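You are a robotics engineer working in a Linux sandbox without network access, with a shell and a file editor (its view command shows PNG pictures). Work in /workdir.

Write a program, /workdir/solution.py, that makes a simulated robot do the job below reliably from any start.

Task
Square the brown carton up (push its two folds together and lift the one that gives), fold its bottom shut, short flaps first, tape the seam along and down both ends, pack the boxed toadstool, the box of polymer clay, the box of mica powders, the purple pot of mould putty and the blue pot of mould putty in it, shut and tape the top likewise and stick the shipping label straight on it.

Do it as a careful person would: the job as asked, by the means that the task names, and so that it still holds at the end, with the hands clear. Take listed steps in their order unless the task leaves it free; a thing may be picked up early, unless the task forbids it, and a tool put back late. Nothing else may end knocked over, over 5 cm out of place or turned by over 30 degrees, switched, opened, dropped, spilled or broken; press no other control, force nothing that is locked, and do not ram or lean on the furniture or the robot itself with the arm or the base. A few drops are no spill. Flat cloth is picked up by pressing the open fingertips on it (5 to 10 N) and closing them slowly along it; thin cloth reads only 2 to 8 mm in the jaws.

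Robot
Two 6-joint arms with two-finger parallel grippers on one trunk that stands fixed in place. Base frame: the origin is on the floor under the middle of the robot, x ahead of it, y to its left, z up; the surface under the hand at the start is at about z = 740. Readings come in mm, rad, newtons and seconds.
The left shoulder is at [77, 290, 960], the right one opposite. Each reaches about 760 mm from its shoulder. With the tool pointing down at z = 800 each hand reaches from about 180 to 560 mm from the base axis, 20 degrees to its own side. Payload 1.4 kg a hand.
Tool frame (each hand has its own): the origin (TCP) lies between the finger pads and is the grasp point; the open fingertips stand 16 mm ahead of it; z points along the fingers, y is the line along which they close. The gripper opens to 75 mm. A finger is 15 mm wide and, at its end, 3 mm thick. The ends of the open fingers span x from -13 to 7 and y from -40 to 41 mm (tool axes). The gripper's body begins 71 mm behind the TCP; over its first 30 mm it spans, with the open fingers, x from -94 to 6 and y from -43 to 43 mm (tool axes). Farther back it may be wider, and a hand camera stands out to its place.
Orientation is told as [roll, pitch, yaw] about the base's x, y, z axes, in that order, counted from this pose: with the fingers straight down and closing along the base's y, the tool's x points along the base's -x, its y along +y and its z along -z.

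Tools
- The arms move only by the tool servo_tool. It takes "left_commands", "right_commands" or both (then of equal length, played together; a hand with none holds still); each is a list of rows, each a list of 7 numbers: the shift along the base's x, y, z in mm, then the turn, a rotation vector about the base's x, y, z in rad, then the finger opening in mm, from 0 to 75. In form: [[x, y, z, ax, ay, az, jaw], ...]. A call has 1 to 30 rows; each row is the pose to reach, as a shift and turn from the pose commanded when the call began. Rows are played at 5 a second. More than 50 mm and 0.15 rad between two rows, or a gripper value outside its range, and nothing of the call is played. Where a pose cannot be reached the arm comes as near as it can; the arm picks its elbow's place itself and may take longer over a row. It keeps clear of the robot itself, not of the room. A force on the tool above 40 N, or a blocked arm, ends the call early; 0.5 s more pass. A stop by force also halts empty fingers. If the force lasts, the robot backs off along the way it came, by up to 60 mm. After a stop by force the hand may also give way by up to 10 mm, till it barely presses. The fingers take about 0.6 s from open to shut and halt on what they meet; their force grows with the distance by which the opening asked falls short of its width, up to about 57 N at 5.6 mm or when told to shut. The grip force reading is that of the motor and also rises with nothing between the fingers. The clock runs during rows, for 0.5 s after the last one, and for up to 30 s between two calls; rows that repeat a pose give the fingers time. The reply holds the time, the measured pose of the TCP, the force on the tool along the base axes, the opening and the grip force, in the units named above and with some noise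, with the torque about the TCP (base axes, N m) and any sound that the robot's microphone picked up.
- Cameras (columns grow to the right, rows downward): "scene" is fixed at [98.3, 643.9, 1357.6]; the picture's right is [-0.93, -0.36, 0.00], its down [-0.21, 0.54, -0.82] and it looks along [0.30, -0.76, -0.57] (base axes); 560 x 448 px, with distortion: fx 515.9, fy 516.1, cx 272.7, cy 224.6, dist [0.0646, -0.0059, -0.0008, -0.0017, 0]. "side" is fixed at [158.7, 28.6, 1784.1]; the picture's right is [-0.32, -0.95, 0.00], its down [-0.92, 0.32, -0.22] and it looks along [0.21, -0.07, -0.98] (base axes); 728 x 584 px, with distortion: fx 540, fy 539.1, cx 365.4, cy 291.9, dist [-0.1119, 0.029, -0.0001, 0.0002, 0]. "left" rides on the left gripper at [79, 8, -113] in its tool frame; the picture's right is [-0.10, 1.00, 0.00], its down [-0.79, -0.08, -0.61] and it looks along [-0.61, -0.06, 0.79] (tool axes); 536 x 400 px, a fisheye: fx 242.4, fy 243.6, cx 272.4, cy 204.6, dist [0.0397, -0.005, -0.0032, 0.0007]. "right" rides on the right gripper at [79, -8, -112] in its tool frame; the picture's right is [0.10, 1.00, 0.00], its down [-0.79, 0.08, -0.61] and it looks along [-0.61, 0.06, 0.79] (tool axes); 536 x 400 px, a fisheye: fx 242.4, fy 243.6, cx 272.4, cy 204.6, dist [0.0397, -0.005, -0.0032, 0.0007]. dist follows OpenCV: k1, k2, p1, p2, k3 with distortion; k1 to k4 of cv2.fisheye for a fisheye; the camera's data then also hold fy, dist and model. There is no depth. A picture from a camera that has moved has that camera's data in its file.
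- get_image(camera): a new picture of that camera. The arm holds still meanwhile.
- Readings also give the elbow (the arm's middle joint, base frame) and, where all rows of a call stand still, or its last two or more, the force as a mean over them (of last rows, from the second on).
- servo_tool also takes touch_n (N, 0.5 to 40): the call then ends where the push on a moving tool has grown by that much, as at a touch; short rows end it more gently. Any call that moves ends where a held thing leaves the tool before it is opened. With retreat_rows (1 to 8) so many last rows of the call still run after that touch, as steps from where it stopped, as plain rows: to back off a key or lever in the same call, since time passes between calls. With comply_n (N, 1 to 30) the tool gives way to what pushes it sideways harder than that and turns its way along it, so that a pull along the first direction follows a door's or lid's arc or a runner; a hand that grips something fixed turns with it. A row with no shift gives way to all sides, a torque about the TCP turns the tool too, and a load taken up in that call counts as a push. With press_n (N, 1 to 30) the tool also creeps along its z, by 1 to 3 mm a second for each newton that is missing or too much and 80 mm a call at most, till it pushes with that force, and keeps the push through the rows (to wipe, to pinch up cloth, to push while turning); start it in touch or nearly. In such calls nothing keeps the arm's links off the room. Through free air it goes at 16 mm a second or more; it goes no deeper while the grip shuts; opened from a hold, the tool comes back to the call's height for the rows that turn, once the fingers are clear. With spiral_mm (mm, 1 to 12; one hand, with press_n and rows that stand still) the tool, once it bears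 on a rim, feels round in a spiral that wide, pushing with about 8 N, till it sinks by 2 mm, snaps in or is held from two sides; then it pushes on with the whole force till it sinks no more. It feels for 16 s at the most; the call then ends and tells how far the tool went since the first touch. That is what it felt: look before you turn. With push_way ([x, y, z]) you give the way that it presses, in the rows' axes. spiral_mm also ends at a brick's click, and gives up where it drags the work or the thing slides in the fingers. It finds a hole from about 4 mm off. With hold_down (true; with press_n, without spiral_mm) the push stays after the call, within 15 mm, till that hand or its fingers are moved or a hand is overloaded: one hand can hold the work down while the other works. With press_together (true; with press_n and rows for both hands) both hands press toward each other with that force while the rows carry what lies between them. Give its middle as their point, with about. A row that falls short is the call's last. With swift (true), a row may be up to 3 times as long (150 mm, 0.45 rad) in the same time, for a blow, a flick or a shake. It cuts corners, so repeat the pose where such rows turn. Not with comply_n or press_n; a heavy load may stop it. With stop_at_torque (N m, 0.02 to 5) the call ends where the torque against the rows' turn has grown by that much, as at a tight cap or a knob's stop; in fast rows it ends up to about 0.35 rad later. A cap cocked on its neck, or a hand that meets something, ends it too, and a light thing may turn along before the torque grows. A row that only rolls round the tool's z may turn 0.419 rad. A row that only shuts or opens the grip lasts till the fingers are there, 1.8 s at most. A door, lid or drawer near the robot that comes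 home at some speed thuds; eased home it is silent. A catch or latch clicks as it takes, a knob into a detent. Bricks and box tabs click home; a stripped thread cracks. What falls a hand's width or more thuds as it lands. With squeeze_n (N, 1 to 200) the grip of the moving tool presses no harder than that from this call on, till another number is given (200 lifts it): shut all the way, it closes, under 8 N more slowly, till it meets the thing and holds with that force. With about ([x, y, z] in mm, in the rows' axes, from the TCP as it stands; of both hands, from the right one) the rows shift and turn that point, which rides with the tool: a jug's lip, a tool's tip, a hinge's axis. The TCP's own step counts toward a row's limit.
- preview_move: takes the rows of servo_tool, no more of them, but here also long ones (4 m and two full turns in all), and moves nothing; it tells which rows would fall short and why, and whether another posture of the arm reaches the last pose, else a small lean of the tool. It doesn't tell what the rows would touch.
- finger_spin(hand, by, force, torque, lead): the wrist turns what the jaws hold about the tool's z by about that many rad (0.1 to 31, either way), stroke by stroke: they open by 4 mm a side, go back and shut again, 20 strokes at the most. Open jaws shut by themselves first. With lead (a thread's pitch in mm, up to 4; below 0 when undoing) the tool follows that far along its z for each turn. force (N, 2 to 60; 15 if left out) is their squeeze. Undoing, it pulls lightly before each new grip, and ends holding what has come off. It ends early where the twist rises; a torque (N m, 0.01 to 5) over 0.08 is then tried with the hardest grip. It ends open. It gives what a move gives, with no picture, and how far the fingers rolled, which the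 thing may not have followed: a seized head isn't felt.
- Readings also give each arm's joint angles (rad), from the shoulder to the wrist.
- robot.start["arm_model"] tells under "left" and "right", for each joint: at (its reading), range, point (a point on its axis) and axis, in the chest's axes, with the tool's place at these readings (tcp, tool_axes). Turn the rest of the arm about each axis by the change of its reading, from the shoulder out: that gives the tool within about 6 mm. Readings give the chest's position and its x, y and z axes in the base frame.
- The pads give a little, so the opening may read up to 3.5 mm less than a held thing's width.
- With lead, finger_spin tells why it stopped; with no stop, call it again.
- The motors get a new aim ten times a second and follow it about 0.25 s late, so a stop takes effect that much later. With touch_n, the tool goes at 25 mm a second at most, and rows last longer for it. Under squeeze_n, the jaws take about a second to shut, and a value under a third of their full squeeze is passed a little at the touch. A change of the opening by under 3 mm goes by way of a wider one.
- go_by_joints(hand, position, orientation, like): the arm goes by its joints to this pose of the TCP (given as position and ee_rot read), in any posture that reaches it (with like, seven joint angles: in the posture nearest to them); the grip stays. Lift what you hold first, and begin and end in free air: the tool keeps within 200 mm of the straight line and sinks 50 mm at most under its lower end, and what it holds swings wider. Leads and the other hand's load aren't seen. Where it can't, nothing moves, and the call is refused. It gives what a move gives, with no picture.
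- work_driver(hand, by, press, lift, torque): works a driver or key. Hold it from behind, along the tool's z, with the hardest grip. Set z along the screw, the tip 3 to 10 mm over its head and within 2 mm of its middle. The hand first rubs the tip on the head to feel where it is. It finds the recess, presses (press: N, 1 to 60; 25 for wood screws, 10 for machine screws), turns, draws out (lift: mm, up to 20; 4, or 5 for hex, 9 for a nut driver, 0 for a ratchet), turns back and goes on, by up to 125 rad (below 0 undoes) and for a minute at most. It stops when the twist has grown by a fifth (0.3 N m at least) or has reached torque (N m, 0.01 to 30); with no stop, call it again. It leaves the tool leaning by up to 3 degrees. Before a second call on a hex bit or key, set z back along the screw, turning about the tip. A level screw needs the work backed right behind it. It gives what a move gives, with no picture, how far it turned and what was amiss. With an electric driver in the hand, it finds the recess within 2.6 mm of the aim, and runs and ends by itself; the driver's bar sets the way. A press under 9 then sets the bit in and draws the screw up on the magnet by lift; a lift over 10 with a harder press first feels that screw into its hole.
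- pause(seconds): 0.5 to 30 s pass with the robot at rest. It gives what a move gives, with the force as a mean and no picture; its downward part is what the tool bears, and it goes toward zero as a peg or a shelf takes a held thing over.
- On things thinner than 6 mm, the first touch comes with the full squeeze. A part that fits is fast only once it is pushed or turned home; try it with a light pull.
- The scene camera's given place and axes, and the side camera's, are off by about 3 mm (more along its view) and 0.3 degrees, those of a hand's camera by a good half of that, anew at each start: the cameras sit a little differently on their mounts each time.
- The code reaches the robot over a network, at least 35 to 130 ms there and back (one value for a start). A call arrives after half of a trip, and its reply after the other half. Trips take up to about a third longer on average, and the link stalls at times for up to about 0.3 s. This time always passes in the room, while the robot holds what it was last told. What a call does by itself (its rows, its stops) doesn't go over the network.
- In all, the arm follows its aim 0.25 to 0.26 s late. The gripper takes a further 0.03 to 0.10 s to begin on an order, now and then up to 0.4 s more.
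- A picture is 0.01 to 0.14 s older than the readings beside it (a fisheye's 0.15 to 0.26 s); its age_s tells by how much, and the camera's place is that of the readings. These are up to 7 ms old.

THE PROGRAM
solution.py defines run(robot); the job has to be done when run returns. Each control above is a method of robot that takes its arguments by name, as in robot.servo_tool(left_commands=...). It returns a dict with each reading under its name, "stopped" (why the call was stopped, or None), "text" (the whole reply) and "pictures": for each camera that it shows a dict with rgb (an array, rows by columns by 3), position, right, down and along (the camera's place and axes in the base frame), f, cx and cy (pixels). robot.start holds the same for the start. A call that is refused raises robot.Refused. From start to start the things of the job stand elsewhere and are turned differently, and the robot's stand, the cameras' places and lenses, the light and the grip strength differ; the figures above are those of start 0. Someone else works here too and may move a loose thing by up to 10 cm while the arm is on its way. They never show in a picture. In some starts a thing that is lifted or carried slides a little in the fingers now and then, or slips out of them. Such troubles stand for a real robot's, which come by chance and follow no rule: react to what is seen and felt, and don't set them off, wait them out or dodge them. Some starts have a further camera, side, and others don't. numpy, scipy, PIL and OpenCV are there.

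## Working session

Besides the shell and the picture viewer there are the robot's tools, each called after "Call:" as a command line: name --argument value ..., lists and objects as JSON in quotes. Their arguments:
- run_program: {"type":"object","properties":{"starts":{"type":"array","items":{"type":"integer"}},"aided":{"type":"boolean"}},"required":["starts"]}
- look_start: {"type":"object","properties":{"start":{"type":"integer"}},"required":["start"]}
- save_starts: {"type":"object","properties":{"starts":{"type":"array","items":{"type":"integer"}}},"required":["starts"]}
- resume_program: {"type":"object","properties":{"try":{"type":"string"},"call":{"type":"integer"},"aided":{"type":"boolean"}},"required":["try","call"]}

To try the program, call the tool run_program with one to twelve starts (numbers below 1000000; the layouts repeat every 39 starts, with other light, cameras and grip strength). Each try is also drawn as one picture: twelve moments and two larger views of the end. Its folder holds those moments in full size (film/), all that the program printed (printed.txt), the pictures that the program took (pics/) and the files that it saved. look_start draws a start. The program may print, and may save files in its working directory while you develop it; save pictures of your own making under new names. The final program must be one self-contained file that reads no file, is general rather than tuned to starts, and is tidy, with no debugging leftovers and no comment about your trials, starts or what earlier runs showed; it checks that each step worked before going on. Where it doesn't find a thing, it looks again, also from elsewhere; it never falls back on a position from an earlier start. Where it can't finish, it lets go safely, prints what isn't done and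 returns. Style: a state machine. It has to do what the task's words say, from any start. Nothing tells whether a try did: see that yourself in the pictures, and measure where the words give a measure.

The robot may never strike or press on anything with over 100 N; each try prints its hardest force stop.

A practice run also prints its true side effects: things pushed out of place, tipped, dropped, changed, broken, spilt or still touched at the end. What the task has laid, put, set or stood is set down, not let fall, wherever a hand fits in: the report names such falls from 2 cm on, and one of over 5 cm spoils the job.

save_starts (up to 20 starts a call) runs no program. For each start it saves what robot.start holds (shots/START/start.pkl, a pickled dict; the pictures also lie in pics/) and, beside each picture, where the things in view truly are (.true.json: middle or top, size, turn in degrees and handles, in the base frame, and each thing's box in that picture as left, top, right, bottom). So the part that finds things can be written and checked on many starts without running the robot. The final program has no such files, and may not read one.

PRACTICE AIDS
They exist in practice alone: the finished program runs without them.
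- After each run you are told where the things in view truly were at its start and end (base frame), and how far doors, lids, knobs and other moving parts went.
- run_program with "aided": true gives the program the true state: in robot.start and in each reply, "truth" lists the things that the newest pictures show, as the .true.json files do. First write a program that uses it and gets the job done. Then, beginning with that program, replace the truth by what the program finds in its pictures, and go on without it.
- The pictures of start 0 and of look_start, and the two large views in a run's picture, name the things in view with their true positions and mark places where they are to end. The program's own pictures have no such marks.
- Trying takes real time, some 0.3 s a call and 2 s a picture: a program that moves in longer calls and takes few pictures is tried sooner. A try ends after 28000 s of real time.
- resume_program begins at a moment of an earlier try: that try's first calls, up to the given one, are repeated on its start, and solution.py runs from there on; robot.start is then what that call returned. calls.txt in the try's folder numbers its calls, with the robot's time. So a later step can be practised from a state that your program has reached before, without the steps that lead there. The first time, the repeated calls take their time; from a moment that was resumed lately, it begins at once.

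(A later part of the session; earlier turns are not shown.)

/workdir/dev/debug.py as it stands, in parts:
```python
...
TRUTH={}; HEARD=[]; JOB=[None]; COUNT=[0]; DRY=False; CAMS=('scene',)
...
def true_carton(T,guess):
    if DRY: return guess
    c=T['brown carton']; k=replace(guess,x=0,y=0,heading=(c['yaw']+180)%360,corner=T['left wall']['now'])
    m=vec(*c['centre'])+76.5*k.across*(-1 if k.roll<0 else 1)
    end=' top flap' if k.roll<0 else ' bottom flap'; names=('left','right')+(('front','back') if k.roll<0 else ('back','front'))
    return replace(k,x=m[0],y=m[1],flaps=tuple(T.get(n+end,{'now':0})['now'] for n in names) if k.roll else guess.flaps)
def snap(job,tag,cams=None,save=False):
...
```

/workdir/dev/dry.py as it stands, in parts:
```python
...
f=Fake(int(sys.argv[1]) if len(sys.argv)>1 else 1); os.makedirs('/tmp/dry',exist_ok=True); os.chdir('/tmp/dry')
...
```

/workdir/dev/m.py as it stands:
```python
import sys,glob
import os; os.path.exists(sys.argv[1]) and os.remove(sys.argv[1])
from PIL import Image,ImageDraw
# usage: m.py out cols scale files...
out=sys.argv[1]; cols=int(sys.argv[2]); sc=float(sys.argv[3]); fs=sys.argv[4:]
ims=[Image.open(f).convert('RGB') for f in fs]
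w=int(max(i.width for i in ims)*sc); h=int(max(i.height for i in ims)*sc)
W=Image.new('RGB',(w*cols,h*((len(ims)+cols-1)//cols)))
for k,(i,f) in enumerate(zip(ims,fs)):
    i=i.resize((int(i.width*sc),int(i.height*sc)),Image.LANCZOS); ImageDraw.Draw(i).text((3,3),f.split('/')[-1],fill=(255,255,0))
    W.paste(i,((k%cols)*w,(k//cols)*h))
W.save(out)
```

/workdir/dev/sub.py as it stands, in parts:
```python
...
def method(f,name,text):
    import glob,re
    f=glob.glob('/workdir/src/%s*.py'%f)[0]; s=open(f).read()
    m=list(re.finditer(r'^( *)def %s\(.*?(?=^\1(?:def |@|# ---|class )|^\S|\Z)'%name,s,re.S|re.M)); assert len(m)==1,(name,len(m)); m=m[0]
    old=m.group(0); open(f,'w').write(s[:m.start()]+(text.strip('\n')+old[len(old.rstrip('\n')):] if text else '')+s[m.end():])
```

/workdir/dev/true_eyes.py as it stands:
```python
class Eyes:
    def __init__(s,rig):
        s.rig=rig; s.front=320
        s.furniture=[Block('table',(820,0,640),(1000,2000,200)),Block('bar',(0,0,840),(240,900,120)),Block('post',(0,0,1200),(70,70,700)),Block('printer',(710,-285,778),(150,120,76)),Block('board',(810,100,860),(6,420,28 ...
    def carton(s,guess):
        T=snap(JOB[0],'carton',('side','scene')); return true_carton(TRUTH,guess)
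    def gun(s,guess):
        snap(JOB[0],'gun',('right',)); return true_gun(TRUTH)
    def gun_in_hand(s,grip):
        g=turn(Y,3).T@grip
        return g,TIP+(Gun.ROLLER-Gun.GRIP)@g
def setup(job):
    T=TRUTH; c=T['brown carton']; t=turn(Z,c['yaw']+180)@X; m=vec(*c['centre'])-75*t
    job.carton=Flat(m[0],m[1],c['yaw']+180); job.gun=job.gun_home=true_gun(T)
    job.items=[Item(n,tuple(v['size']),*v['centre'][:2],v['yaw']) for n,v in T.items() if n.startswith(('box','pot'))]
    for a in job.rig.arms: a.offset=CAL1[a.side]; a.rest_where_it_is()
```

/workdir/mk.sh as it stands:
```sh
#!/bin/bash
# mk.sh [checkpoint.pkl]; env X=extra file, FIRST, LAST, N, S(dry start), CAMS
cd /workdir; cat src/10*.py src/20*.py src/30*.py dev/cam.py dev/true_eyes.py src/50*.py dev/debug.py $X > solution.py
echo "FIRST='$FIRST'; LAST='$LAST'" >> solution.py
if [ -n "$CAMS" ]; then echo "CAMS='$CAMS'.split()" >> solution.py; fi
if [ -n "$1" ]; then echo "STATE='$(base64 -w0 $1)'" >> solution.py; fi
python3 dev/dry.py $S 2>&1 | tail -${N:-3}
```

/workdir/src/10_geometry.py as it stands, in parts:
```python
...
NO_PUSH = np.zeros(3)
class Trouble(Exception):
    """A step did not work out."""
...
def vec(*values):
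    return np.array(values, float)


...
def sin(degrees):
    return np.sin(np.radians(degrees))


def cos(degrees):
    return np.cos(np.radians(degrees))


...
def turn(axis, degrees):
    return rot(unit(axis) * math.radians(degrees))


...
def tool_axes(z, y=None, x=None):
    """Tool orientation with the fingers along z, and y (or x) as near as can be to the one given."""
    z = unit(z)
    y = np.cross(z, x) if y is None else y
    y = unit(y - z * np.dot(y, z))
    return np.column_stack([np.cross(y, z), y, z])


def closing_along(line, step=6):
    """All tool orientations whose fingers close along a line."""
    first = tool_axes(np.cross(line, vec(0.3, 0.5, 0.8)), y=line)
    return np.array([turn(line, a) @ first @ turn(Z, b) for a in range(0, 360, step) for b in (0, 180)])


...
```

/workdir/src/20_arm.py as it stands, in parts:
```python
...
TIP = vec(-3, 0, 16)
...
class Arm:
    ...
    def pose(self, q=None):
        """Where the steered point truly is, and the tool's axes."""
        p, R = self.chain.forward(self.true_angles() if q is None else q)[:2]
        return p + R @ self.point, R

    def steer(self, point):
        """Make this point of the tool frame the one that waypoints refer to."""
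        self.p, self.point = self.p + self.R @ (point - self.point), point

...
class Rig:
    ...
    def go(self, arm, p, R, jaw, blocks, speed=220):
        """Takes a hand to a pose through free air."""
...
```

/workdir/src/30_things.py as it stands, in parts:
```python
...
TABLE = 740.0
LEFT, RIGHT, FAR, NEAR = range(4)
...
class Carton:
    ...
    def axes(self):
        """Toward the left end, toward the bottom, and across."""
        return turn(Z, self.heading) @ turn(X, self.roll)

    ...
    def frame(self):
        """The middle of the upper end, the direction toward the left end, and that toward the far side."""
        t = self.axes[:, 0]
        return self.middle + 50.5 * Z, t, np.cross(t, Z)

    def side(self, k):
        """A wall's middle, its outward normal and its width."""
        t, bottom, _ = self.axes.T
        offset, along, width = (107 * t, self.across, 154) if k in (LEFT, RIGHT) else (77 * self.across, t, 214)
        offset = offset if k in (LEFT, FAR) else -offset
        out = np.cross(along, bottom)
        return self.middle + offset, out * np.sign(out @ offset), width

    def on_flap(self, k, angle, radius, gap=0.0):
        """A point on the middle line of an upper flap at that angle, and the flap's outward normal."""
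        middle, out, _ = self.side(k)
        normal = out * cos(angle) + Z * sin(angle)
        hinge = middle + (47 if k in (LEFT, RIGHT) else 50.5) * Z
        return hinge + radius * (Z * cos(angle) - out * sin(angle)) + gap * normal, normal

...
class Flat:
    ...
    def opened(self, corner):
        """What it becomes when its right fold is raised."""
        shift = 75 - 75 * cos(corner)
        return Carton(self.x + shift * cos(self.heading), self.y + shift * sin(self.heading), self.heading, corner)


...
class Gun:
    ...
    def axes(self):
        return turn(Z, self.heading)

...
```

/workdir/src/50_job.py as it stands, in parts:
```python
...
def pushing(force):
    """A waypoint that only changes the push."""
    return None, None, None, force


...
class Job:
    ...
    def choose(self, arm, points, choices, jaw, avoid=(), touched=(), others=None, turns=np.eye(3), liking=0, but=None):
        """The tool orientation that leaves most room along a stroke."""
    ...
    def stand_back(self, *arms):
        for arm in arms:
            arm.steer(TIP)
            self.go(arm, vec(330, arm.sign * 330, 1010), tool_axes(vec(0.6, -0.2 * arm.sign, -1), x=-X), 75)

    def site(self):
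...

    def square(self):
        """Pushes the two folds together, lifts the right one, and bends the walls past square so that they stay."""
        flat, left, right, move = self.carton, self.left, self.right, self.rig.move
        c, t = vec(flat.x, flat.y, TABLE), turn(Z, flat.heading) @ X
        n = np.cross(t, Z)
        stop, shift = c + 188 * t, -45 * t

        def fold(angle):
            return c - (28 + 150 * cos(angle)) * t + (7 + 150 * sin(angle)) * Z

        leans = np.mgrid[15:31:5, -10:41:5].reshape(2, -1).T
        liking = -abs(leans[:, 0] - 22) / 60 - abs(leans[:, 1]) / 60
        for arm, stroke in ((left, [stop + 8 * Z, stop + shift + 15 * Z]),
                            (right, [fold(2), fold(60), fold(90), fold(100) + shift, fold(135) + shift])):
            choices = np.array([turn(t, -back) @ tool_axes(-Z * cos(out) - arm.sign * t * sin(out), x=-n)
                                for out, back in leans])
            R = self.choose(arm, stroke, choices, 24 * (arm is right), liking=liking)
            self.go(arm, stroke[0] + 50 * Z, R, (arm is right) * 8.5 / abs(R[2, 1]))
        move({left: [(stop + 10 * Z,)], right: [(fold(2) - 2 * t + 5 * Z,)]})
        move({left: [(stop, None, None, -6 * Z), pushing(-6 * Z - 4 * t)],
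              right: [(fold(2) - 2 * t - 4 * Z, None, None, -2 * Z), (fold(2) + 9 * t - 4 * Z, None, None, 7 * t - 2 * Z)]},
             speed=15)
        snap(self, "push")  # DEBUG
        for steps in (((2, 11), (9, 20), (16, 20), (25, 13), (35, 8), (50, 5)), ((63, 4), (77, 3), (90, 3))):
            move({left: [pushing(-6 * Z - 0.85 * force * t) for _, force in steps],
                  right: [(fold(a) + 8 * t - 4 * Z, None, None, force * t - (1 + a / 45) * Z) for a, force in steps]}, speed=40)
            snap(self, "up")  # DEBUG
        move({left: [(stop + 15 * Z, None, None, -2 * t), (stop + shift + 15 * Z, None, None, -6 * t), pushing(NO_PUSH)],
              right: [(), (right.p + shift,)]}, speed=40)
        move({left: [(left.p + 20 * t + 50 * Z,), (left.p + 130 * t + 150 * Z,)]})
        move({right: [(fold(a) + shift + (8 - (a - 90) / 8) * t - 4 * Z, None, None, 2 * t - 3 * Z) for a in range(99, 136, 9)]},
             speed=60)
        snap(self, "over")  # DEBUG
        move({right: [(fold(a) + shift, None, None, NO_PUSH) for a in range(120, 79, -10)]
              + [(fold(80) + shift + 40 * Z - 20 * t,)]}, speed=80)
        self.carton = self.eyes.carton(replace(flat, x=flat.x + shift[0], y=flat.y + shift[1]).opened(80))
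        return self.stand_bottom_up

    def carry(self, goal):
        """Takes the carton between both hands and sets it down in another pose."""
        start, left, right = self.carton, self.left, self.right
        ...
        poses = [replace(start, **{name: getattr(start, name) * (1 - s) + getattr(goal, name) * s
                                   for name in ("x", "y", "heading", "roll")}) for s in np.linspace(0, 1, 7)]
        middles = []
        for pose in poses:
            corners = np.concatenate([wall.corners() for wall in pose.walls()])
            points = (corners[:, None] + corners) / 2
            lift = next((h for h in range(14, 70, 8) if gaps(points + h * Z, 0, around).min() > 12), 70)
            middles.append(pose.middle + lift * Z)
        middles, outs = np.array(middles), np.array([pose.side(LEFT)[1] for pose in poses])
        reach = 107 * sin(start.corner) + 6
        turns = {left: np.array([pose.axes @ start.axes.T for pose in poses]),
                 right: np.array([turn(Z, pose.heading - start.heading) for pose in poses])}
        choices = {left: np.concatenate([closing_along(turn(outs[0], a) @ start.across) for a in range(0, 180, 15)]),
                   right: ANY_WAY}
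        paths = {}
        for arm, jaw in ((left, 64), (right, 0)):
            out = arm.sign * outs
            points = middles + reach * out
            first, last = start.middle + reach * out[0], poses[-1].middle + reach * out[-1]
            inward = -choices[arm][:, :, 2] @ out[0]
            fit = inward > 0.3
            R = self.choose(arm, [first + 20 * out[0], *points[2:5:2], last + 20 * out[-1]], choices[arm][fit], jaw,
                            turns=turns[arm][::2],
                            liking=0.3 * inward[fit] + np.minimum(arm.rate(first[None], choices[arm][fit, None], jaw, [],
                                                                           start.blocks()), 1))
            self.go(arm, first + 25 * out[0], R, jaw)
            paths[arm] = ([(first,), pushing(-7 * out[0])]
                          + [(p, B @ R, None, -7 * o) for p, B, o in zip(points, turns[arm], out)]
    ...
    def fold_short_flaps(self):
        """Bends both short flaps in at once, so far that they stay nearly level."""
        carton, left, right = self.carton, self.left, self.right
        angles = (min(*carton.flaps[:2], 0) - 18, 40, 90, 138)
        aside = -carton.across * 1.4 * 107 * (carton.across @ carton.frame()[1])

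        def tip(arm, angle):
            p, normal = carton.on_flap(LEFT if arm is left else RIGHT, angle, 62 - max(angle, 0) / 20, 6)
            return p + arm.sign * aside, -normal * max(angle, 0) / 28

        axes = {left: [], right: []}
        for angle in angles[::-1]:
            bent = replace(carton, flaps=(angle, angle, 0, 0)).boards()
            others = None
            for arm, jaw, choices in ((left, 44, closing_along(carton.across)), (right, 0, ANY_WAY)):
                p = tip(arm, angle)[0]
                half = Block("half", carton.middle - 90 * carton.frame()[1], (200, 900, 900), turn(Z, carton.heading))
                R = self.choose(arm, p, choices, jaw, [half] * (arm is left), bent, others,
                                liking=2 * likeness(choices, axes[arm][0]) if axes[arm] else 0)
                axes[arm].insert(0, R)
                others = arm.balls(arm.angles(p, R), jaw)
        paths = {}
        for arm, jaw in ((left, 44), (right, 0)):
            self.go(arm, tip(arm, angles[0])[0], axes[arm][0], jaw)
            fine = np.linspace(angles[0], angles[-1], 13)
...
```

```bash
cd /workdir && cut -c1-190 runs/013_start1/printed.txt; sed -n '/^def run/,$p' runs/013_start1/solution.py | cut -c1-220; for r in 004 005 006 007; do echo == $r; grep -a "^push\|^lift" runs/${r}_start1/printed.txt | cut -c1-200 | head -7; done
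```

```text
push15 bbf=0 bw=166.1 fbf=0 lbf=0 ltf=0 lw=13.9 rbf=-0 rtf=-0 ([505, 46, 742], -90.0, 0) l d[-4.2  3.8 -2.1] F[-8. 13.  9.] w0 r d[-0.6 11.8  2.5] F[ -2. -13.  -0.] w9
a95 bbf=0 bw=85.2 fbf=0.1 lbf=0 ltf=0.1 lw=94.8 rbf=-0 rtf=-0 ([505, 44, 743], -90.0, 1) l d[-3.9  5.5 -2.1] F[-0.  4.  7.] w0 r d[1.7 1.8 3.1] F[-1. -3.  1.] w10
Traceback (most recent call last):
  File "solution.py", line 355, in run
    rig.move({R:[arc(95,-3*Z)]*2,L:[(None,None,None,0*Y),(L.p+Y*10+Z*40,),(L.p+Y*140+Z*130,)]},speed=100)
    ~~~~~~~~^^^^^^^^^^^^^^^^^^^^^^^^^^^^^^^^^^^^^^^^^^^^^^^^^^^^^^^^^^^^^^^^^^^^^^^^^^^^^^^^^^^^^^^^^^^^^
  File "solution.py", line 255, in move
    rows[arm].append(arm.command(p + t * shift, rot(t * twist) @ R, push + t * more) + (jaw + t * opening,))
                     ~~~~~~~~~~~^^^^^^^^^^^^^^^^^^^^^^^^^^^^^^^^^^^^^^^^^^^^^^^^^^^^
  File "solution.py", line 218, in command
    raise Trouble(f"the {self.side} hand cannot reach {p.round()} {q.round(2).tolist()}")
<run_path>.Trouble: the left hand cannot reach [505. 283. 870.] [-0.18, 1.06, 0.73, 1.47, 0.97, -0.22]
def run(robot):
    robot,rig,L,R,D=begin(robot)
    x=505; yl=140
    RL=tool_axes(vec(0,-.57,-.82),x=-X); RR=tool_axes(vec(0,.55,-.8),x=-X)
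    rig.move({L:[(vec(x,yl+12,860),RL,0),(vec(x,yl+12,750),)],R:[(vec(x,yl-372,860),RR,10),(vec(x,yl-372,750),)]})
    rig.move({L:[(vec(x,yl+12,740),None,None,-4*Z)],R:[(vec(x,yl-372,745),None,None,-4*Z)]},speed=30)
    rig.move({L:[(vec(x,yl+3,740),None,None,-4*Z-4*Y)],R:[(vec(x,yl-360,745),None,None,-4*Z+8*Y)]},speed=10)
    rig.move({R:[(vec(x,yl-360,765),None,None,8*Y)]},speed=20)
    for f in (15,20,25):
        rig.move({L:[(None,None,None,-Y*(f-4)-6*Z)],R:[(vec(x,yl-360,755+f),None,None,Y*f-Z*f*.08)]},speed=4)
        T=D.snap('push%d'%f,('side',))
        if D.T['left wall']['now']>8: break
    def arc(a,f=Y*2): return (vec(x,yl-210-150*math.cos(math.radians(a))-3,742+150*math.sin(math.radians(a))-min(a,60)/8),None,None,f)
    rig.move({R:[arc(30)],L:[(None,None,None,-2*Y-4*Z)]},speed=40)
    rig.move({R:[arc(a) for a in range(35,96,5)]},speed=60)
    D.snap('a95',('scene',))
    rig.move({R:[arc(95,-3*Z)]*2,L:[(None,None,None,0*Y),(L.p+Y*10+Z*40,),(L.p+Y*140+Z*130,)]},speed=100)
    D.save('a95'); D.snap('left off',('scene',))
    for top in (115,130,145,160):
        rig.move({R:[arc(a,-2*Z) for a in range(top-15,top+1,5)]},speed=60); D.snap('a%d'%top,('scene',))
    rig.move({R:[arc(a,0*Z) for a in range(top,85,-10)]+[(arc(90)[0]+40*Z,)]},speed=60); D.snap('rel',('scene',))
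    for k in range(3):
        robot.pause(seconds=5); D.snap('rel',('scene',))
== 004
push bbf=0 bw=178 fbf=0 lbf=0 ltf=0 lw=2 rbf=0 rw=2 ([505, 39, 742], -90.0, 0) l d[-1.2  6.3 -1.1] F[-8.  2.  2.] w0 r d[ 1.8 -8.2 -0.6] F[ 5. -3. -1.] w0
== 005
push5 bbf=0 btf=0 bw=178 fbf=0 lbf=0 ltf=0 lw=2 rbf=-0 ([505, 20, 744], -89.0, 1) l d[ -5.1 -18.1   5.1] F[-5.  1.  1.] w0 r d[-4.3 23.   6.1] F[-1.  0.  0.] w0
push15 bbf=0 btf=0 bw=178 fbf=0 lbf=0 ltf=0 lw=2 rbf=0 ([504, 9, 742], -89.0, 0) l d[-16.9 -65.5  27.9] F[-7.  1.  1.] w0 r d[-17.1  68.1  25. ] F[ 4. -1. -2.] w0
push20 bbf=0 btf=0 bw=178 fbf=0 lbf=0 ltf=0 lw=2 rbf=0 ([504, 9, 742], -89.0, 0) l d[-22.  -86.4  38.7] F[-2.  0.  1.] w0 r d[-21.8  89.   37. ] F[-2. -0. -0.] w0
push25 bbf=0 btf=0 bw=178 fbf=0 lbf=0 ltf=0 lw=2 rbf=0 ([504, 9, 742], -89.0, 0) l d[ -30.5 -105.9   50.6] F[-10.  -0.   2.] w0 r d[-27.  108.8  48. ] F[-1. -1. -1.] w0
push30 bbf=0 bw=178 fbf=0 ftf=0 lbf=0 ltf=0 lw=2 rbf=0 ([504, 9, 742], -89.0, 0) l d[ -36.7 -123.7   64.4] F[ 2. -0. -1.] w0 r d[-34.  127.   60.5] F[ 1. -0. -2.] w0
push35 bbf=0 bw=178 fbf=0 ftf=0 lbf=0 ltf=0 lw=2 rbf=0 ([504, 9, 742], -89.0, 0) l d[ -46.2 -140.6   76. ] F[ 5.  1. -2.] w0 r d[-39.3 144.7  73.5] F[ 8. -2. -2.] w0
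== 006
lift bbf=0 btf=0 bw=178 fbf=0 lbf=0 ltf=0 lw=2 rbf=-0 rw=2 ([507, 47, 750], -91.0, 4) l d[-4.1  7.3 -2. ] F[-2.  8.  6.] w0 r d[-3.4 12.7  0.5] F[-2. -7. -3.] w0
push15 bbf=0 bw=178 fbf=0 lbf=0 ltf=0 lw=2 rbf=-0 rw=2 ([507, 48, 752], -90.0, 5) l d[-4.8  4.7 -2.3] F[-7. 14.  7.] w0 r d[-1.5 15.5  2.4] F[ -2. -12.  -0.] w0
push20 bbf=0 bw=178 fbf=0 lbf=0 ltf=0 lw=2 rbf=-0 rw=2 ([508, 48, 754], -90.0, 6) l d[-5.   3.6 -2. ] F[ 0. 18.  7.] w0 r d[-0.7 18.6  3.8] F[ -0. -16.   0.] w0
push25 bbf=0 bw=178 fbf=0 lbf=0 ltf=0 lw=2 rbf=-0 rw=2 ([508, 49, 757], -90.0, 8) l d[-4.8  1.8 -1. ] F[-8. 24.  7.] w0 r d[ 0.7 21.4 10.1] F[ -6. -20.   1.] w0
push30 bbf=0 bw=178 fbf=0 lbf=0 ltf=0 lw=2 rbf=-0 rw=2 ([509, 49, 759], -90.0, 9) l d[-5.6 -0.6 -0.7] F[-4. 28.  7.] w0 r d[ 1.5 23.7 11.5] F[  0. -26.   3.] w0
push34 bbf=0 bw=178 fbf=0 lbf=0 ltf=0 lw=2 rbf=-0 rw=2 ([509, 49, 761], -89.0, 11) l d[-5.7 -1.4 -0. ] F[-3. 33.  6.] w0 r d[ 2.5 26.7 16.2] F[ -2. -28.   3.] w0
== 007
lift bbf=0 bw=178 fbf=0 lbf=0 ltf=0 lw=2 rbf=-0 rtf=-0 rw=2 ([505, 45, 749], -90.0, 3) l d[-2.3  4.  -2. ] F[-1.  7.  6.] w0 r d[-2.5  4.8 -1.6] F[-1. -8. -3.] w9
push15 bw=166.8 fbf=0 lbf=0 ltf=0 lw=13.2 rbf=-0 rtf=-0 rw=13.2 ([505, 45, 742], -90.0, 0) l d[-2.8  2.6 -1.7] F[-5. 14.  8.] w0 r d[-2.2  9.5  0.3] F[ -1. -15.   1.] w9
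```

```bash
cd /workdir && python3 - <<'E'
import sys; sys.path.insert(0,'dev'); from sub import *
method('50','square','''
    def square(self):
        """Pushes the two folds together, lifts the right one, and bends the walls past square so that they stay.

        The carton only gives if each fold is pushed at the height of its crease. So one finger of each hand stands on
        the table, and the jaws are opened till the tip of the other one is at that height."""
        flat, left, right, move = self.carton, self.left, self.right, self.rig.move
        t = turn(Z, flat.heading) @ X
        n = np.cross(t, Z)
        c, shift = vec(flat.x, flat.y, TABLE), -45 * t

        def fold(angle):
            return c - (30 + 150 * cos(angle)) * t + (3.5 + 150 * sin(angle)) * Z

        stop = c + 187 * t + 3.5 * Z
        leans = np.mgrid[20:36:5, 0:41:5].reshape(2, -1).T
        for arm, height, stroke in ((left, 3.5, [stop + 6 * Z, stop + shift + 15 * Z]),
                                    (right, 9, [fold(2) + 6 * Z - 8 * t, fold(60), fold(90), fold(135) + shift])):
            ahead = -arm.sign * t
            choices = np.array([turn(t, -back) @ tool_axes(ahead * sin(out) - Z * cos(out), x=0.25 * ahead * (back > 0) - n)
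                                for out, back in leans])
            R = self.choose(arm, stroke, choices, 0, liking=(leans[:, 0] - leans[:, 1]) / 100)
            jaw = max(0, height / abs(R[2, 1]) - 6)
            arm.steer(vec(5 if R[2, 0] < -0.02 else -3, -arm.sign * (jaw / 2 + 3), 16))
            self.go(arm, stroke[0] + 50 * Z, R, jaw)
        move({left: [(stop + 8 * Z,)], right: [(fold(2) - 8 * t + 8 * Z,)]})
        move({left: [(stop - 2 * Z, None, None, -6 * Z), pushing(-6 * Z - 4 * t)],
              right: [(fold(2) - 8 * t, None, None, -3.5 * Z), (fold(2) + 7 * t, None, None, 8 * t - 3.5 * Z)]}, speed=15)
        snap(self, "push")  # DEBUG
        c = c + right.pose()[0] - fold(2)
        for steps in (((10, 8), (12, 22), (14, 22), (22, 13), (35, 7), (50, 5)), ((63, 4), (77, 3), (90, 3))):
            move({left: [pushing(-6 * Z - 0.85 * force * t) for _, force in steps],
                  right: [(fold(a), None, None, force * t - a / 30 * Z) for a, force in steps]}, speed=40)
            snap(self, "up")  # DEBUG
        move({left: [(stop + 15 * Z, None, None, -2 * t), (stop + shift + 15 * Z, None, None, -5 * t), pushing(NO_PUSH)],
              right: [(), (right.p + shift,)]}, speed=40)
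        move({left: [(left.p + 20 * t + 50 * Z,), (left.p + 130 * t + 150 * Z,)]})
        move({right: [(fold(a) + shift, None, None, 2 * t - 3 * Z) for a in range(99, 136, 9)]}, speed=60)
        snap(self, "over")  # DEBUG
        move({right: [(fold(a) + shift, None, None, NO_PUSH) for a in range(120, 79, -10)]
              + [(fold(80) + shift + 40 * Z - 20 * t,)]}, speed=80)
        self.carton = self.eyes.carton(replace(flat, x=c[0] + shift[0], y=c[1] + shift[1]).opened(80))
        return self.stand_bottom_up
''')
sub('50',"            out = arm.sign * outs\n","            arm.steer(TIP)\n            out = arm.sign * outs\n")
E
N=50 ./mk.sh runs/034_start1/ck_6.pkl | grep -v "rated [^s]"
```

```text
  rated square left 0.98 [-0.  -0.5 -0.9] [-1.  0.  0.]
  rated square right 1.01 [ 0.   0.6 -0.8] [-1.  0.  0.]
time 253.0000000000001 cpu 8.45429539680481
```

Call:
resume_program --try "034_start1" --call 6 --aided true

```text
start 1: the program crashed; ended at 73 s after 28 calls; force stops 0; side effects: pk carton back is still touched; picture: runs/038_start1/film.png
truly, at the start (base frame, mm): brown carton middle [505.0, 35.0, 742.0], turned -90.0 degrees; boxed toadstool middle [611.0, 346.0, 761.0], turned 155.0 degrees; brown carton inside top [460.0, 35.0, 818.0], turned -90.0 degrees; box of polymer clay middle [553.0, 222.0, 757.0], turned -32.0 degrees; box of mica powders middle [638.0, 186.0, 756.0], turned -100.0 degrees; pot of mould putty middle [460.0, 227.0, 761.0], turned 107.0 degrees; pot of mould putty middle [417.0, 336.0, 761.0], turned 16.0 degrees; shipping label middle [675.0, -285.0, 815.0], turned -90.0 degrees; brown carton left bottom flap middle [420.0, 65.0, 748.0], turned to 0.0 degrees (shut 90.0, open 0.0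); red tape gun middle [469.0, -378.0, 769.0], turned 6.0 degrees; brown carton front bottom flap middle [416.0, 35.0, 742.0], turned to 0.0 degrees (shut 90.0, open 0.0); brown carton left wall middle [505.0, 65.0, 748.0], turned to 2.0 degrees (shut 90.0, open 0.0); brown carton left top flap middle [590.0, 65.0, 748.0], turned to 0.0 degrees (shut 90.0, open 0.0); brown carton right bottom flap middle [420.0, -145.0, 744.0], turned to -0.0 degrees (shut 90.0, open 0.0); brown carton front top flap middle [594.0, 35.0, 742.0], turned to 0.0 degrees (shut 90.0, open 0.0); brown carton back bottom flap middle [416.0, -115.0, 751.0], turned to 0.0 degrees (shut 90.0, open 0.0)
truly, at the end (base frame, mm): brown carton middle [415.0, 93.0, 742.0], turned -82.0 degrees; boxed toadstool middle [611.0, 346.0, 761.0], turned 155.0 degrees; brown carton inside top [371.0, 86.0, 818.0], turned -82.0 degrees; box of polymer clay middle [554.0, 225.0, 757.0], turned -34.0 degrees; box of mica powders middle [639.0, 195.0, 756.0], turned -101.0 degrees; pot of mould putty middle [459.0, 231.0, 761.0], turned 109.0 degrees; pot of mould putty middle [417.0, 336.0, 761.0], turned 16.0 degrees; shipping label middle [675.0, -285.0, 815.0], turned -90.0 degrees; brown carton back wall middle [432.0, -25.0, 837.0], turned to 142.4 degrees (shut 90.0, open 0.0); brown carton back bottom flap middle [344.0, -37.0, 837.0], turned to 0.0 degrees (shut 90.0, open 0.0); brown carton left wall middle [409.0, 139.0, 791.0], turned to 37.6 degrees (shut 90.0, open 0.0); brown carton left bottom flap middle [325.0, 127.0, 791.0], turned to 0.0 degrees (shut 90.0, open 0.0); brown carton front bottom flap middle [327.0, 80.0, 742.0], turned to 0.4 degrees (shut 90.0, open 0.0); brown carton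 back top flap middle [520.0, -12.0, 837.0], turned to 0.0 degrees (shut 90.0, open 0.0); brown carton right wall middle [439.0, -71.0, 788.0], turned to 37.6 degrees (shut 90.0, open 0.0); brown carton left top flap middle [493.0, 151.0, 791.0], turned to 0.6 degrees (shut 90.0, open 0.0)
truly, parts that move: brown carton left bottom flap turns from 90 (shut) to 0 (open) degrees: 0 at the start, 0 to 0 on the way, 0 at the end; brown carton front bottom flap turns from 90 (shut) to 0 (open) degrees: 0 at the start, 0 to 0.4 on the way, 0.4 at the end; brown carton left wall turns from 90 (shut) to 0 (open) degrees: 2 at the start, 2 to 135 on the way, 37.6 at the end; brown carton left top flap turns from 90 (shut) to 0 (open) degrees: 0 at the start, 0 to 0.6 on the way, 0.6 at the end; brown carton right bottom flap turns from 90 (shut) to 0 (open) degrees: -0 at the start, -0 to 1.3 on the way, 1 at the end; brown carton front top flap turns from 90 (shut) to 0 (open) degrees: 0 at the start, 0 to 0.1 on the way, 0.1 at the end; brown carton back bottom flap turns from 90 (shut) to 0 (open) degrees: 0 at the start, 0 to 0 on the way, 0 at the end; brown carton back wall turns from 90 (shut) to 0 (open) degrees: 178 at the start, 45 to 178 on the way, 142.4 at the end
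1 push   l(-3,2,0)w0 r(-3,8,-3)w10 
2 up lw=54 (506,50,742|90,0) l(-3,1,0)w0 r(4,4,4)w10 
3 up lw=95 (505,49,743|89,1) l(-3,2,-1)w0 r(0,6,2)w10 
4 over lw=135 (506,10,742|89,0) l(8,1,-1)w0 r(1,3,4)w10 
5 carton lw=78 (506,10,742|89,0) l(8,1,-1)w0 r(0,1,-4)w10 
CK 23 stand_bottom_up
6 carried lw=54 (438,73,742|104,0) l(22,-8,21)w64 r(-20,22,7)w0 
7 carton lw=38 (415,93,742|98,0) l(2,-1,3)w64 r(0,1,5)w0 
CK 34 fold_short_flaps
  tight fold_short_flaps 811 left -17.29
Traceback (most recent call last):
  File "solution.py", line 1033, in run
    state=state(); checkpoint(job,state.__name__ if state else None)
  File "solution.py", line 811, in fold_short_flaps
    R = self.choose(arm, p, choices, jaw, [half] * (arm is left), bent, others,
  File "solution.py", line 679, in choose
    raise Trouble(f"the {arm.side} hand finds no posture for its work")
<run_path>.Trouble: the left hand finds no posture for its work
```

```bash
cd /workdir && python3 - <<'E'
import sys; sys.path.insert(0,'dev'); from sub import *
sub('50','np.array([pose.side(LEFT)[1] for pose in poses])\n        reach = 107 * sin(start.corner) + 6','np.array([pose.axes[:, 0] for pose in poses])\n        reach = 113')
sub('50','turn(outs[0], a) @ start.across)','turn(outs[0], a) @ start.axes[:, 2])')
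sub('50','aside = -carton.across * 1.4 * 107 * (carton.across @ carton.frame()[1])','_, t, n = carton.frame()\n        to_acute = n * np.clip(300 * carton.across @ t, -30, 30)')
sub('50','''            p, normal = carton.on_flap(LEFT if arm is left else RIGHT, angle, 62 - max(angle, 0) / 20, 6)
            return p + arm.sign * aside, -normal * max(angle, 0) / 28''','''            p, normal = replace(carton, corner=90).on_flap(LEFT if arm is left else RIGHT, angle, 62 - max(angle, 0) / 20, 6)
            return p + (0.2 if arm is left else -1) * to_acute, -normal * max(angle, 0) / 28''')
sub('50','closing_along(carton.across)), (right','closing_along(n)), (right')
sub('50','90 * carton.frame()[1], (200','90 * t, (200')
sub('50','bent = replace(carton, flaps','bent = replace(carton, corner=90 if angle > 0 else carton.corner, flaps')
E
N=50 ./mk.sh runs/038_start1/ck_23.pkl | head -12
```

```text
  rated carry left 1.06 [ 0.2 -0.9 -0.4] [ 0.4  0.5 -0.8]
  rated carry right 0.79 [ 0.8  0.5 -0.3] [-0.6  0.8 -0.2]
  rated fold_short_flaps left 0.57 [ 0.4 -0.3 -0.9] [-0.6  0.6 -0.5]
  rated fold_short_flaps right 0.83 [-0.   0.6 -0.8] [ 0.4 -0.7 -0.5]
  rated fold_short_flaps left 1.08 [ 0.6 -0.5 -0.6] [-0.5  0.4 -0.8]
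  rated fold_short_flaps right 1.00 [ 0.1  0.5 -0.8] [ 0.1 -0.8 -0.5]
  rated fold_short_flaps left 1.20 [ 0.6 -0.5 -0.6] [-0.5  0.4 -0.8]
  rated fold_short_flaps right 1.12 [ 0.3  0.5 -0.8] [-0.1 -0.8 -0.6]
  rated fold_short_flaps left 1.01 [ 0.6 -0.5 -0.6] [-0.5  0.4 -0.8]
  rated fold_short_flaps right 1.06 [ 0.5  0.2 -0.9] [-0.1 -1.  -0.2]
  rated fold_long_flaps right -0.05 [ 0.2  0.2 -1. ] [-0.8 -0.6 -0.3]
  rated fold_long_flaps left -0.46 [ 0.7 -0.7  0. ] [ 0. -0. -1.]
```

Call:
resume_program --try "038_start1" --call 23 --aided true

```text
start 1: the program crashed; ended at 145 s after 35 calls; force stops 0; side effects: none; picture: runs/039_start1/film.png
truly, at the start (base frame, mm): brown carton middle [505.0, 35.0, 742.0], turned -90.0 degrees; boxed toadstool middle [611.0, 346.0, 761.0], turned 155.0 degrees; brown carton inside top [460.0, 35.0, 818.0], turned -90.0 degrees; box of polymer clay middle [553.0, 222.0, 757.0], turned -32.0 degrees; box of mica powders middle [638.0, 186.0, 756.0], turned -100.0 degrees; pot of mould putty middle [460.0, 227.0, 761.0], turned 107.0 degrees; pot of mould putty middle [417.0, 336.0, 761.0], turned 16.0 degrees; shipping label middle [675.0, -285.0, 815.0], turned -90.0 degrees; brown carton left bottom flap middle [420.0, 65.0, 748.0], turned to 0.0 degrees (shut 90.0, open 0.0); red tape gun middle [469.0, -378.0, 769.0], turned 6.0 degrees; brown carton front bottom flap middle [416.0, 35.0, 742.0], turned to 0.0 degrees (shut 90.0, open 0.0); brown carton left wall middle [505.0, 65.0, 748.0], turned to 2.0 degrees (shut 90.0, open 0.0); brown carton left top flap middle [590.0, 65.0, 748.0], turned to 0.0 degrees (shut 90.0, open 0.0); brown carton right bottom flap middle [420.0, -145.0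, 744.0], turned to -0.0 degrees (shut 90.0, open 0.0); brown carton front top flap middle [594.0, 35.0, 742.0], turned to 0.0 degrees (shut 90.0, open 0.0); brown carton back bottom flap middle [416.0, -115.0, 751.0], turned to 0.0 degrees (shut 90.0, open 0.0)
truly, at the end (base frame, mm): brown carton middle [470.0, -8.0, 742.0], turned -41.0 degrees; boxed toadstool middle [611.0, 346.0, 761.0], turned 155.0 degrees; brown carton inside top [440.0, -42.0, 818.0], turned -41.0 degrees; box of polymer clay middle [553.0, 222.0, 757.0], turned -32.0 degrees; box of mica powders middle [639.0, 195.0, 756.0], turned -101.0 degrees; pot of mould putty middle [460.0, 227.0, 761.0], turned 107.0 degrees; pot of mould putty middle [417.0, 336.0, 761.0], turned 16.0 degrees; shipping label middle [675.0, -285.0, 815.0], turned -90.0 degrees; brown carton left top flap middle [483.0, 93.0, 801.0], turned to 0.2 degrees (shut 90.0, open 0.0); brown carton back wall middle [544.0, -73.0, 858.0], turned to 131.2 degrees (shut 90.0, open 0.0); brown carton back top flap middle [602.0, -6.0, 857.0], turned to 1.4 degrees (shut 90.0, open 0.0); brown carton left wall middle [427.0, 29.0, 801.0], turned to 48.8 degrees (shut 90.0, open 0.0); brown carton back bottom flap middle [486.0, -140.0, 858.0], turned to 0.0 degrees (shut 90.0, open 0.0); brown carton front top flap middle [528.0, 58.0, 742.0], turned to 1.0 degrees (shut 90.0, open 0.0); brown carton left bottom flap middle [371.0, -35.0, 801.0], turned to 0.0 degrees (shut 90.0, open 0.0); brown carton right top flap middle [643.0, -47.0, 799.0], turned to -0.0 degrees (shut 90.0, open 0.0)
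truly, parts that move: brown carton left bottom flap turns from 90 (shut) to 0 (open) degrees: 0 at the start, 0 to 0 on the way, 0 at the end; brown carton front bottom flap turns from 90 (shut) to 0 (open) degrees: 0 at the start, 0 to 0.3 on the way, 0.2 at the end; brown carton left wall turns from 90 (shut) to 0 (open) degrees: 2 at the start, 2 to 135 on the way, 48.8 at the end; brown carton left top flap turns from 90 (shut) to 0 (open) degrees: 0 at the start, 0 to 0.2 on the way, 0.2 at the end; brown carton right bottom flap turns from 90 (shut) to 0 (open) degrees: -0 at the start, -0 to 0.5 on the way, 0.5 at the end; brown carton front top flap turns from 90 (shut) to 0 (open) degrees: 0 at the start, 0 to 1 on the way, 1 at the end; brown carton back bottom flap turns from 90 (shut) to 0 (open) degrees: 0 at the start, 0 to 0 on the way, 0 at the end; brown carton back wall turns from 90 (shut) to 0 (open) degrees: 178 at the start, 45 to 178 on the way, 131.2 at the end
6 carried lw=44 (470,-10,787|140,26) l(27,-1,24)w64 r(-21,20,0)w0 
7 carton lw=68 (470,-8,742|139,0) l(-1,0,-3)w64 r(-1,-1,0)w0 
CK 35 fold_short_flaps
  tight fold_short_flaps 812 right 0.24
8 bent lw=51 (470,-8,742|139,0) l(-34,24,-27)w44 r(9,-28,-15)w0 
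9 carton lw=51 (470,-8,742|139,0) l(1,-1,-2)w75 r(-2,-1,1)w75 
CK 48 fold_long_flaps
  tight fold_long_flaps 835 right -0.96
10 pressed lw=51 (470,-8,742|139,0) l(1,0,-2)w75 r(-14,-8,-28)w75 
  tight fold_long_flaps 846 left -3.46
11 far lw=49 (470,-8,742|139,0) l(-6,7,-44)w0 r(1,-8,-6)w75 
  tight fold_long_flaps 861 right -100.13
Traceback (most recent call last):
  File "solution.py", line 1034, in run
    state=state(); checkpoint(job,state.__name__ if state else None)
  File "solution.py", line 861, in fold_long_flaps
    self.go(right, way[0][0], self.choose(right, [w[0] for w in way], choices, 0, liking=-choices[:, :, 2] @ n), 0)
                              ~~~~~~~~~~~^^^^^^^^^^^^^^^^^^^^^^^^^^^^^^^^^^^^^^^^^^^^^^^^^^^^^^^^^^^^^^^^^^^^^^
  File "solution.py", line 679, in choose
    raise Trouble(f"the {arm.side} hand finds no posture for its work")
<run_path>.Trouble: the right hand finds no posture for its work
```

```bash
cd /workdir && sed -n 23,36p runs/039_start1/calls.txt | tr '\n' ';'; ls runs/039_start1/film; python3 dev/m.py pics/a.png 3 0.8 runs/039_start1/film/0[12]* runs/039_start1/s06*
```

```text
23 49.8 s get_image;24 52.2 s servo_tool;25 54.4 s servo_tool;26 61.6 s servo_tool;27 68.2 s servo_tool;28 70.5 s servo_tool;29 74.0 s servo_tool;30 77.0 s servo_tool;31 78.8 s servo_tool;32 78.8 s get_image;33 82.3 s servo_tool;34 82.4 s get_image;35 82.5 s get_image;36 87.8 s servo_tool;00_13s.png
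01_31s.png
02_43s.png
03_50s.png
04_68s.png
05_79s.png
06_94s.png
07_104s.png
08_118s.png
09_130s.png
10_141s.png
11_145s.png
```

View /workdir/pics/a.png

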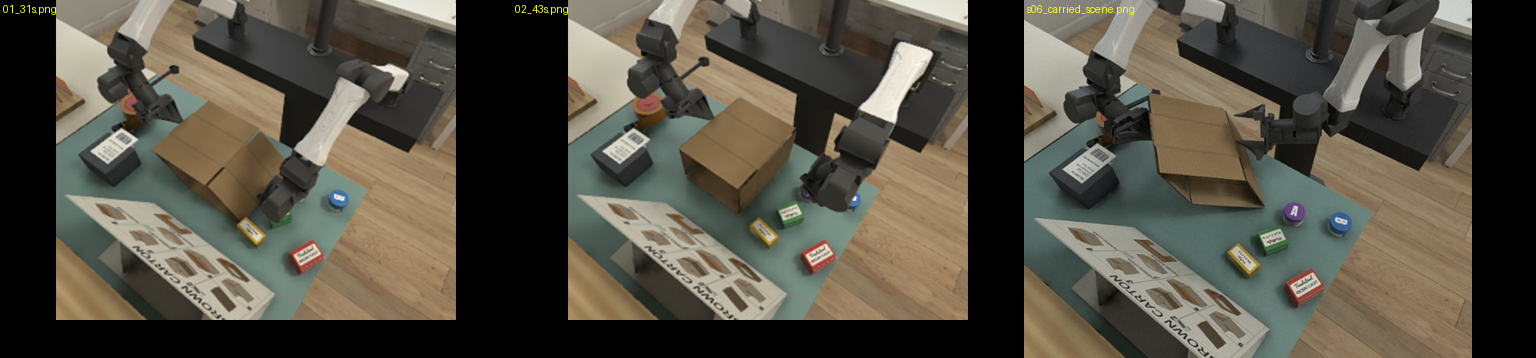

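```bash
cd /workdir && python3 - <<'E'
import sys; sys.path.insert(0,'dev'); from sub import *
sub('50','''        choices = {left: np.concatenate([closing_along(turn(outs[0], a) @ start.axes[:, 2]) for a in range(0, 180, 15)]),
''','''        slants = range(0, 180, 15) if start.sealed else range(-30, 31, 10)
        choices = {left: np.concatenate([closing_along(turn(outs[0], a) @ start.axes[:, 2]) for a in slants]),
''')
sub('50','((left, 64), (right, 0))','((left, 66), (right, 0))')
sub('50','''            points = middles + reach * out
            first, last = start.middle + reach * out[0], poses[-1].middle + reach * out[-1]
''','''            spot = arm.sign * vec(113, 0, 0.6 * (start.corner - 90))
            points = middles + [pose.axes @ spot for pose in poses]
            first, last = (pose.middle + pose.axes @ spot for pose in (start, poses[-1]))
''')
sub('50','        reach = 113\n','')
sub('dev/true_eyes.py',"T=snap(JOB[0],'carton',('side','scene')); return true_carton(TRUTH,guess)","""T=snap(JOB[0],'carton',('side','scene')); k=true_carton(TRUTH,guess)
        if not DRY and (abs(k.corner-guess.corner)>20 or abs(TRUTH['brown carton']['tilt']-abs(guess.roll))>10 or np.abs(np.subtract(k.flaps,guess.flaps)).max()>25): raise Trouble('unexpected')
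        return k""")
sub('dev/debug.py',"        state=state(); checkpoint","        try: state=state()\n        except Trouble as e:\n            import traceback; print('TROUBLE',e,[(f.name,f.lineno) for f in traceback.extract_tb(e.__traceback__)[1:]]); return\n        checkpoint")
E
N=50 ./mk.sh runs/038_start1/ck_23.pkl | head -2
```

```text
  rated carry left -0.35 [ 0.2 -1.  -0.1] [ 0.8  0.3 -0.5]
  rated carry right 0.88 [ 0.8  0.5 -0.3] [-0.6  0.8 -0.2]
```

Call:
resume_program --try "038_start1" --call 23 --aided true

```text
start 1: the program ran to its end; ended at 120 s after 25 calls; force stops 0; side effects: none; picture: runs/040_start1/film.png
truly, at the start (base frame, mm): brown carton middle [505.0, 35.0, 742.0], turned -90.0 degrees; boxed toadstool middle [611.0, 346.0, 761.0], turned 155.0 degrees; brown carton inside top [460.0, 35.0, 818.0], turned -90.0 degrees; box of polymer clay middle [553.0, 222.0, 757.0], turned -32.0 degrees; box of mica powders middle [638.0, 186.0, 756.0], turned -100.0 degrees; pot of mould putty middle [460.0, 227.0, 761.0], turned 107.0 degrees; pot of mould putty middle [417.0, 336.0, 761.0], turned 16.0 degrees; shipping label middle [675.0, -285.0, 815.0], turned -90.0 degrees; brown carton left bottom flap middle [420.0, 65.0, 748.0], turned to 0.0 degrees (shut 90.0, open 0.0); red tape gun middle [469.0, -378.0, 769.0], turned 6.0 degrees; brown carton front bottom flap middle [416.0, 35.0, 742.0], turned to 0.0 degrees (shut 90.0, open 0.0); brown carton left wall middle [505.0, 65.0, 748.0], turned to 2.0 degrees (shut 90.0, open 0.0); brown carton left top flap middle [590.0, 65.0, 748.0], turned to 0.0 degrees (shut 90.0, open 0.0); brown carton right bottom flap middle [420.0, -145.0, 744.0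], turned to -0.0 degrees (shut 90.0, open 0.0); brown carton front top flap middle [594.0, 35.0, 742.0], turned to 0.0 degrees (shut 90.0, open 0.0); brown carton back bottom flap middle [416.0, -115.0, 751.0], turned to 0.0 degrees (shut 90.0, open 0.0)
truly, at the end (base frame, mm): brown carton middle [428.0, -75.0, 866.0], turned -14.0 degrees; boxed toadstool middle [611.0, 346.0, 761.0], turned 155.0 degrees; brown carton inside top [446.0, 0.0, 911.0], turned -14.0 degrees; box of polymer clay middle [553.0, 222.0, 757.0], turned -32.0 degrees; box of mica powders middle [639.0, 195.0, 756.0], turned -101.0 degrees; pot of mould putty middle [471.0, 223.0, 761.0], turned 103.0 degrees; pot of mould putty middle [417.0, 336.0, 761.0], turned 16.0 degrees; shipping label middle [675.0, -285.0, 815.0], turned -90.0 degrees; red tape gun middle [485.0, -424.0, 769.0], turned 46.0 degrees; brown carton front bottom flap middle [428.0, -76.0, 955.0], turned to -1.4 degrees (shut 90.0, open 0.0); brown carton front top flap middle [428.0, -74.0, 778.0], turned to 1.1 degrees (shut 90.0, open 0.0); brown carton left bottom flap middle [371.0, 12.0, 951.0], turned to 1.3 degrees (shut 90.0, open 0.0); brown carton left wall middle [370.0, 12.0, 866.0], turned to 66.3 degrees (shut 90.0, open 0.0); brown carton back bottom flap middle [520.0, 49.0, 955.0], turned to -1.4 degrees (shut 90.0, open 0.0); brown carton back wall middle [519.0, 48.0, 866.0], turned to 113.7 degrees (shut 90.0, open 0.0); brown carton left top flap middle [370.0, 12.0, 782.0], turned to 0.2 degrees (shut 90.0, open 0.0)
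truly, parts that move: brown carton left bottom flap turns from 90 (shut) to 0 (open) degrees: 0 at the start, 0 to 11.7 on the way, 1.3 at the end; brown carton front bottom flap turns from 90 (shut) to 0 (open) degrees: 0 at the start, -9.9 to 0.2 on the way, -1.4 at the end; brown carton left wall turns from 90 (shut) to 0 (open) degrees: 2 at the start, 2 to 84 on the way, 66.3 at the end; brown carton left top flap turns from 90 (shut) to 0 (open) degrees: 0 at the start, 0 to 0.2 on the way, 0.2 at the end; brown carton right bottom flap turns from 90 (shut) to 0 (open) degrees: -0 at the start, -4.8 to 10.7 on the way, 10.7 at the end; brown carton front top flap turns from 90 (shut) to 0 (open) degrees: 0 at the start, 0 to 1.1 on the way, 1.1 at the end; brown carton back bottom flap turns from 90 (shut) to 0 (open) degrees: 0 at the start, -6.6 to 0 on the way, -1.4 at the end; brown carton right wall turns from 90 (shut) to 0 (open) degrees: 77.7 at the start, 24.4 to 84 on the way, 57.5 at the end
  tight carry 779 left -0.35
6 carried lw=62 (463,-84,866|161,90) l(17,-5,26)w66 r(-24,23,6)w0 
7 carton lw=62 (463,-83,866|161,90) l(-2,0,-3)w66 r(-1,1,2)w0 
CK 36 fold_short_flaps
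  tight fold_short_flaps 815 right -0.00
8 bent bb=-6 fb=-10 lb=12 lw=24 rb=-5 (438,-127,866|207,90) l(9,-22,43)w44 r(29,-20,64)w0 
9 carton lw=66 (428,-75,866|166,90) l(0,6,-108)w75 r(-18,8,-98)w75 left hand out of reachapproached as far as the arm can: row 4 (row 4: the arm would meet
TROUBLE unexpected [('fold_short_flaps', 829), ('carton', 628)]
```

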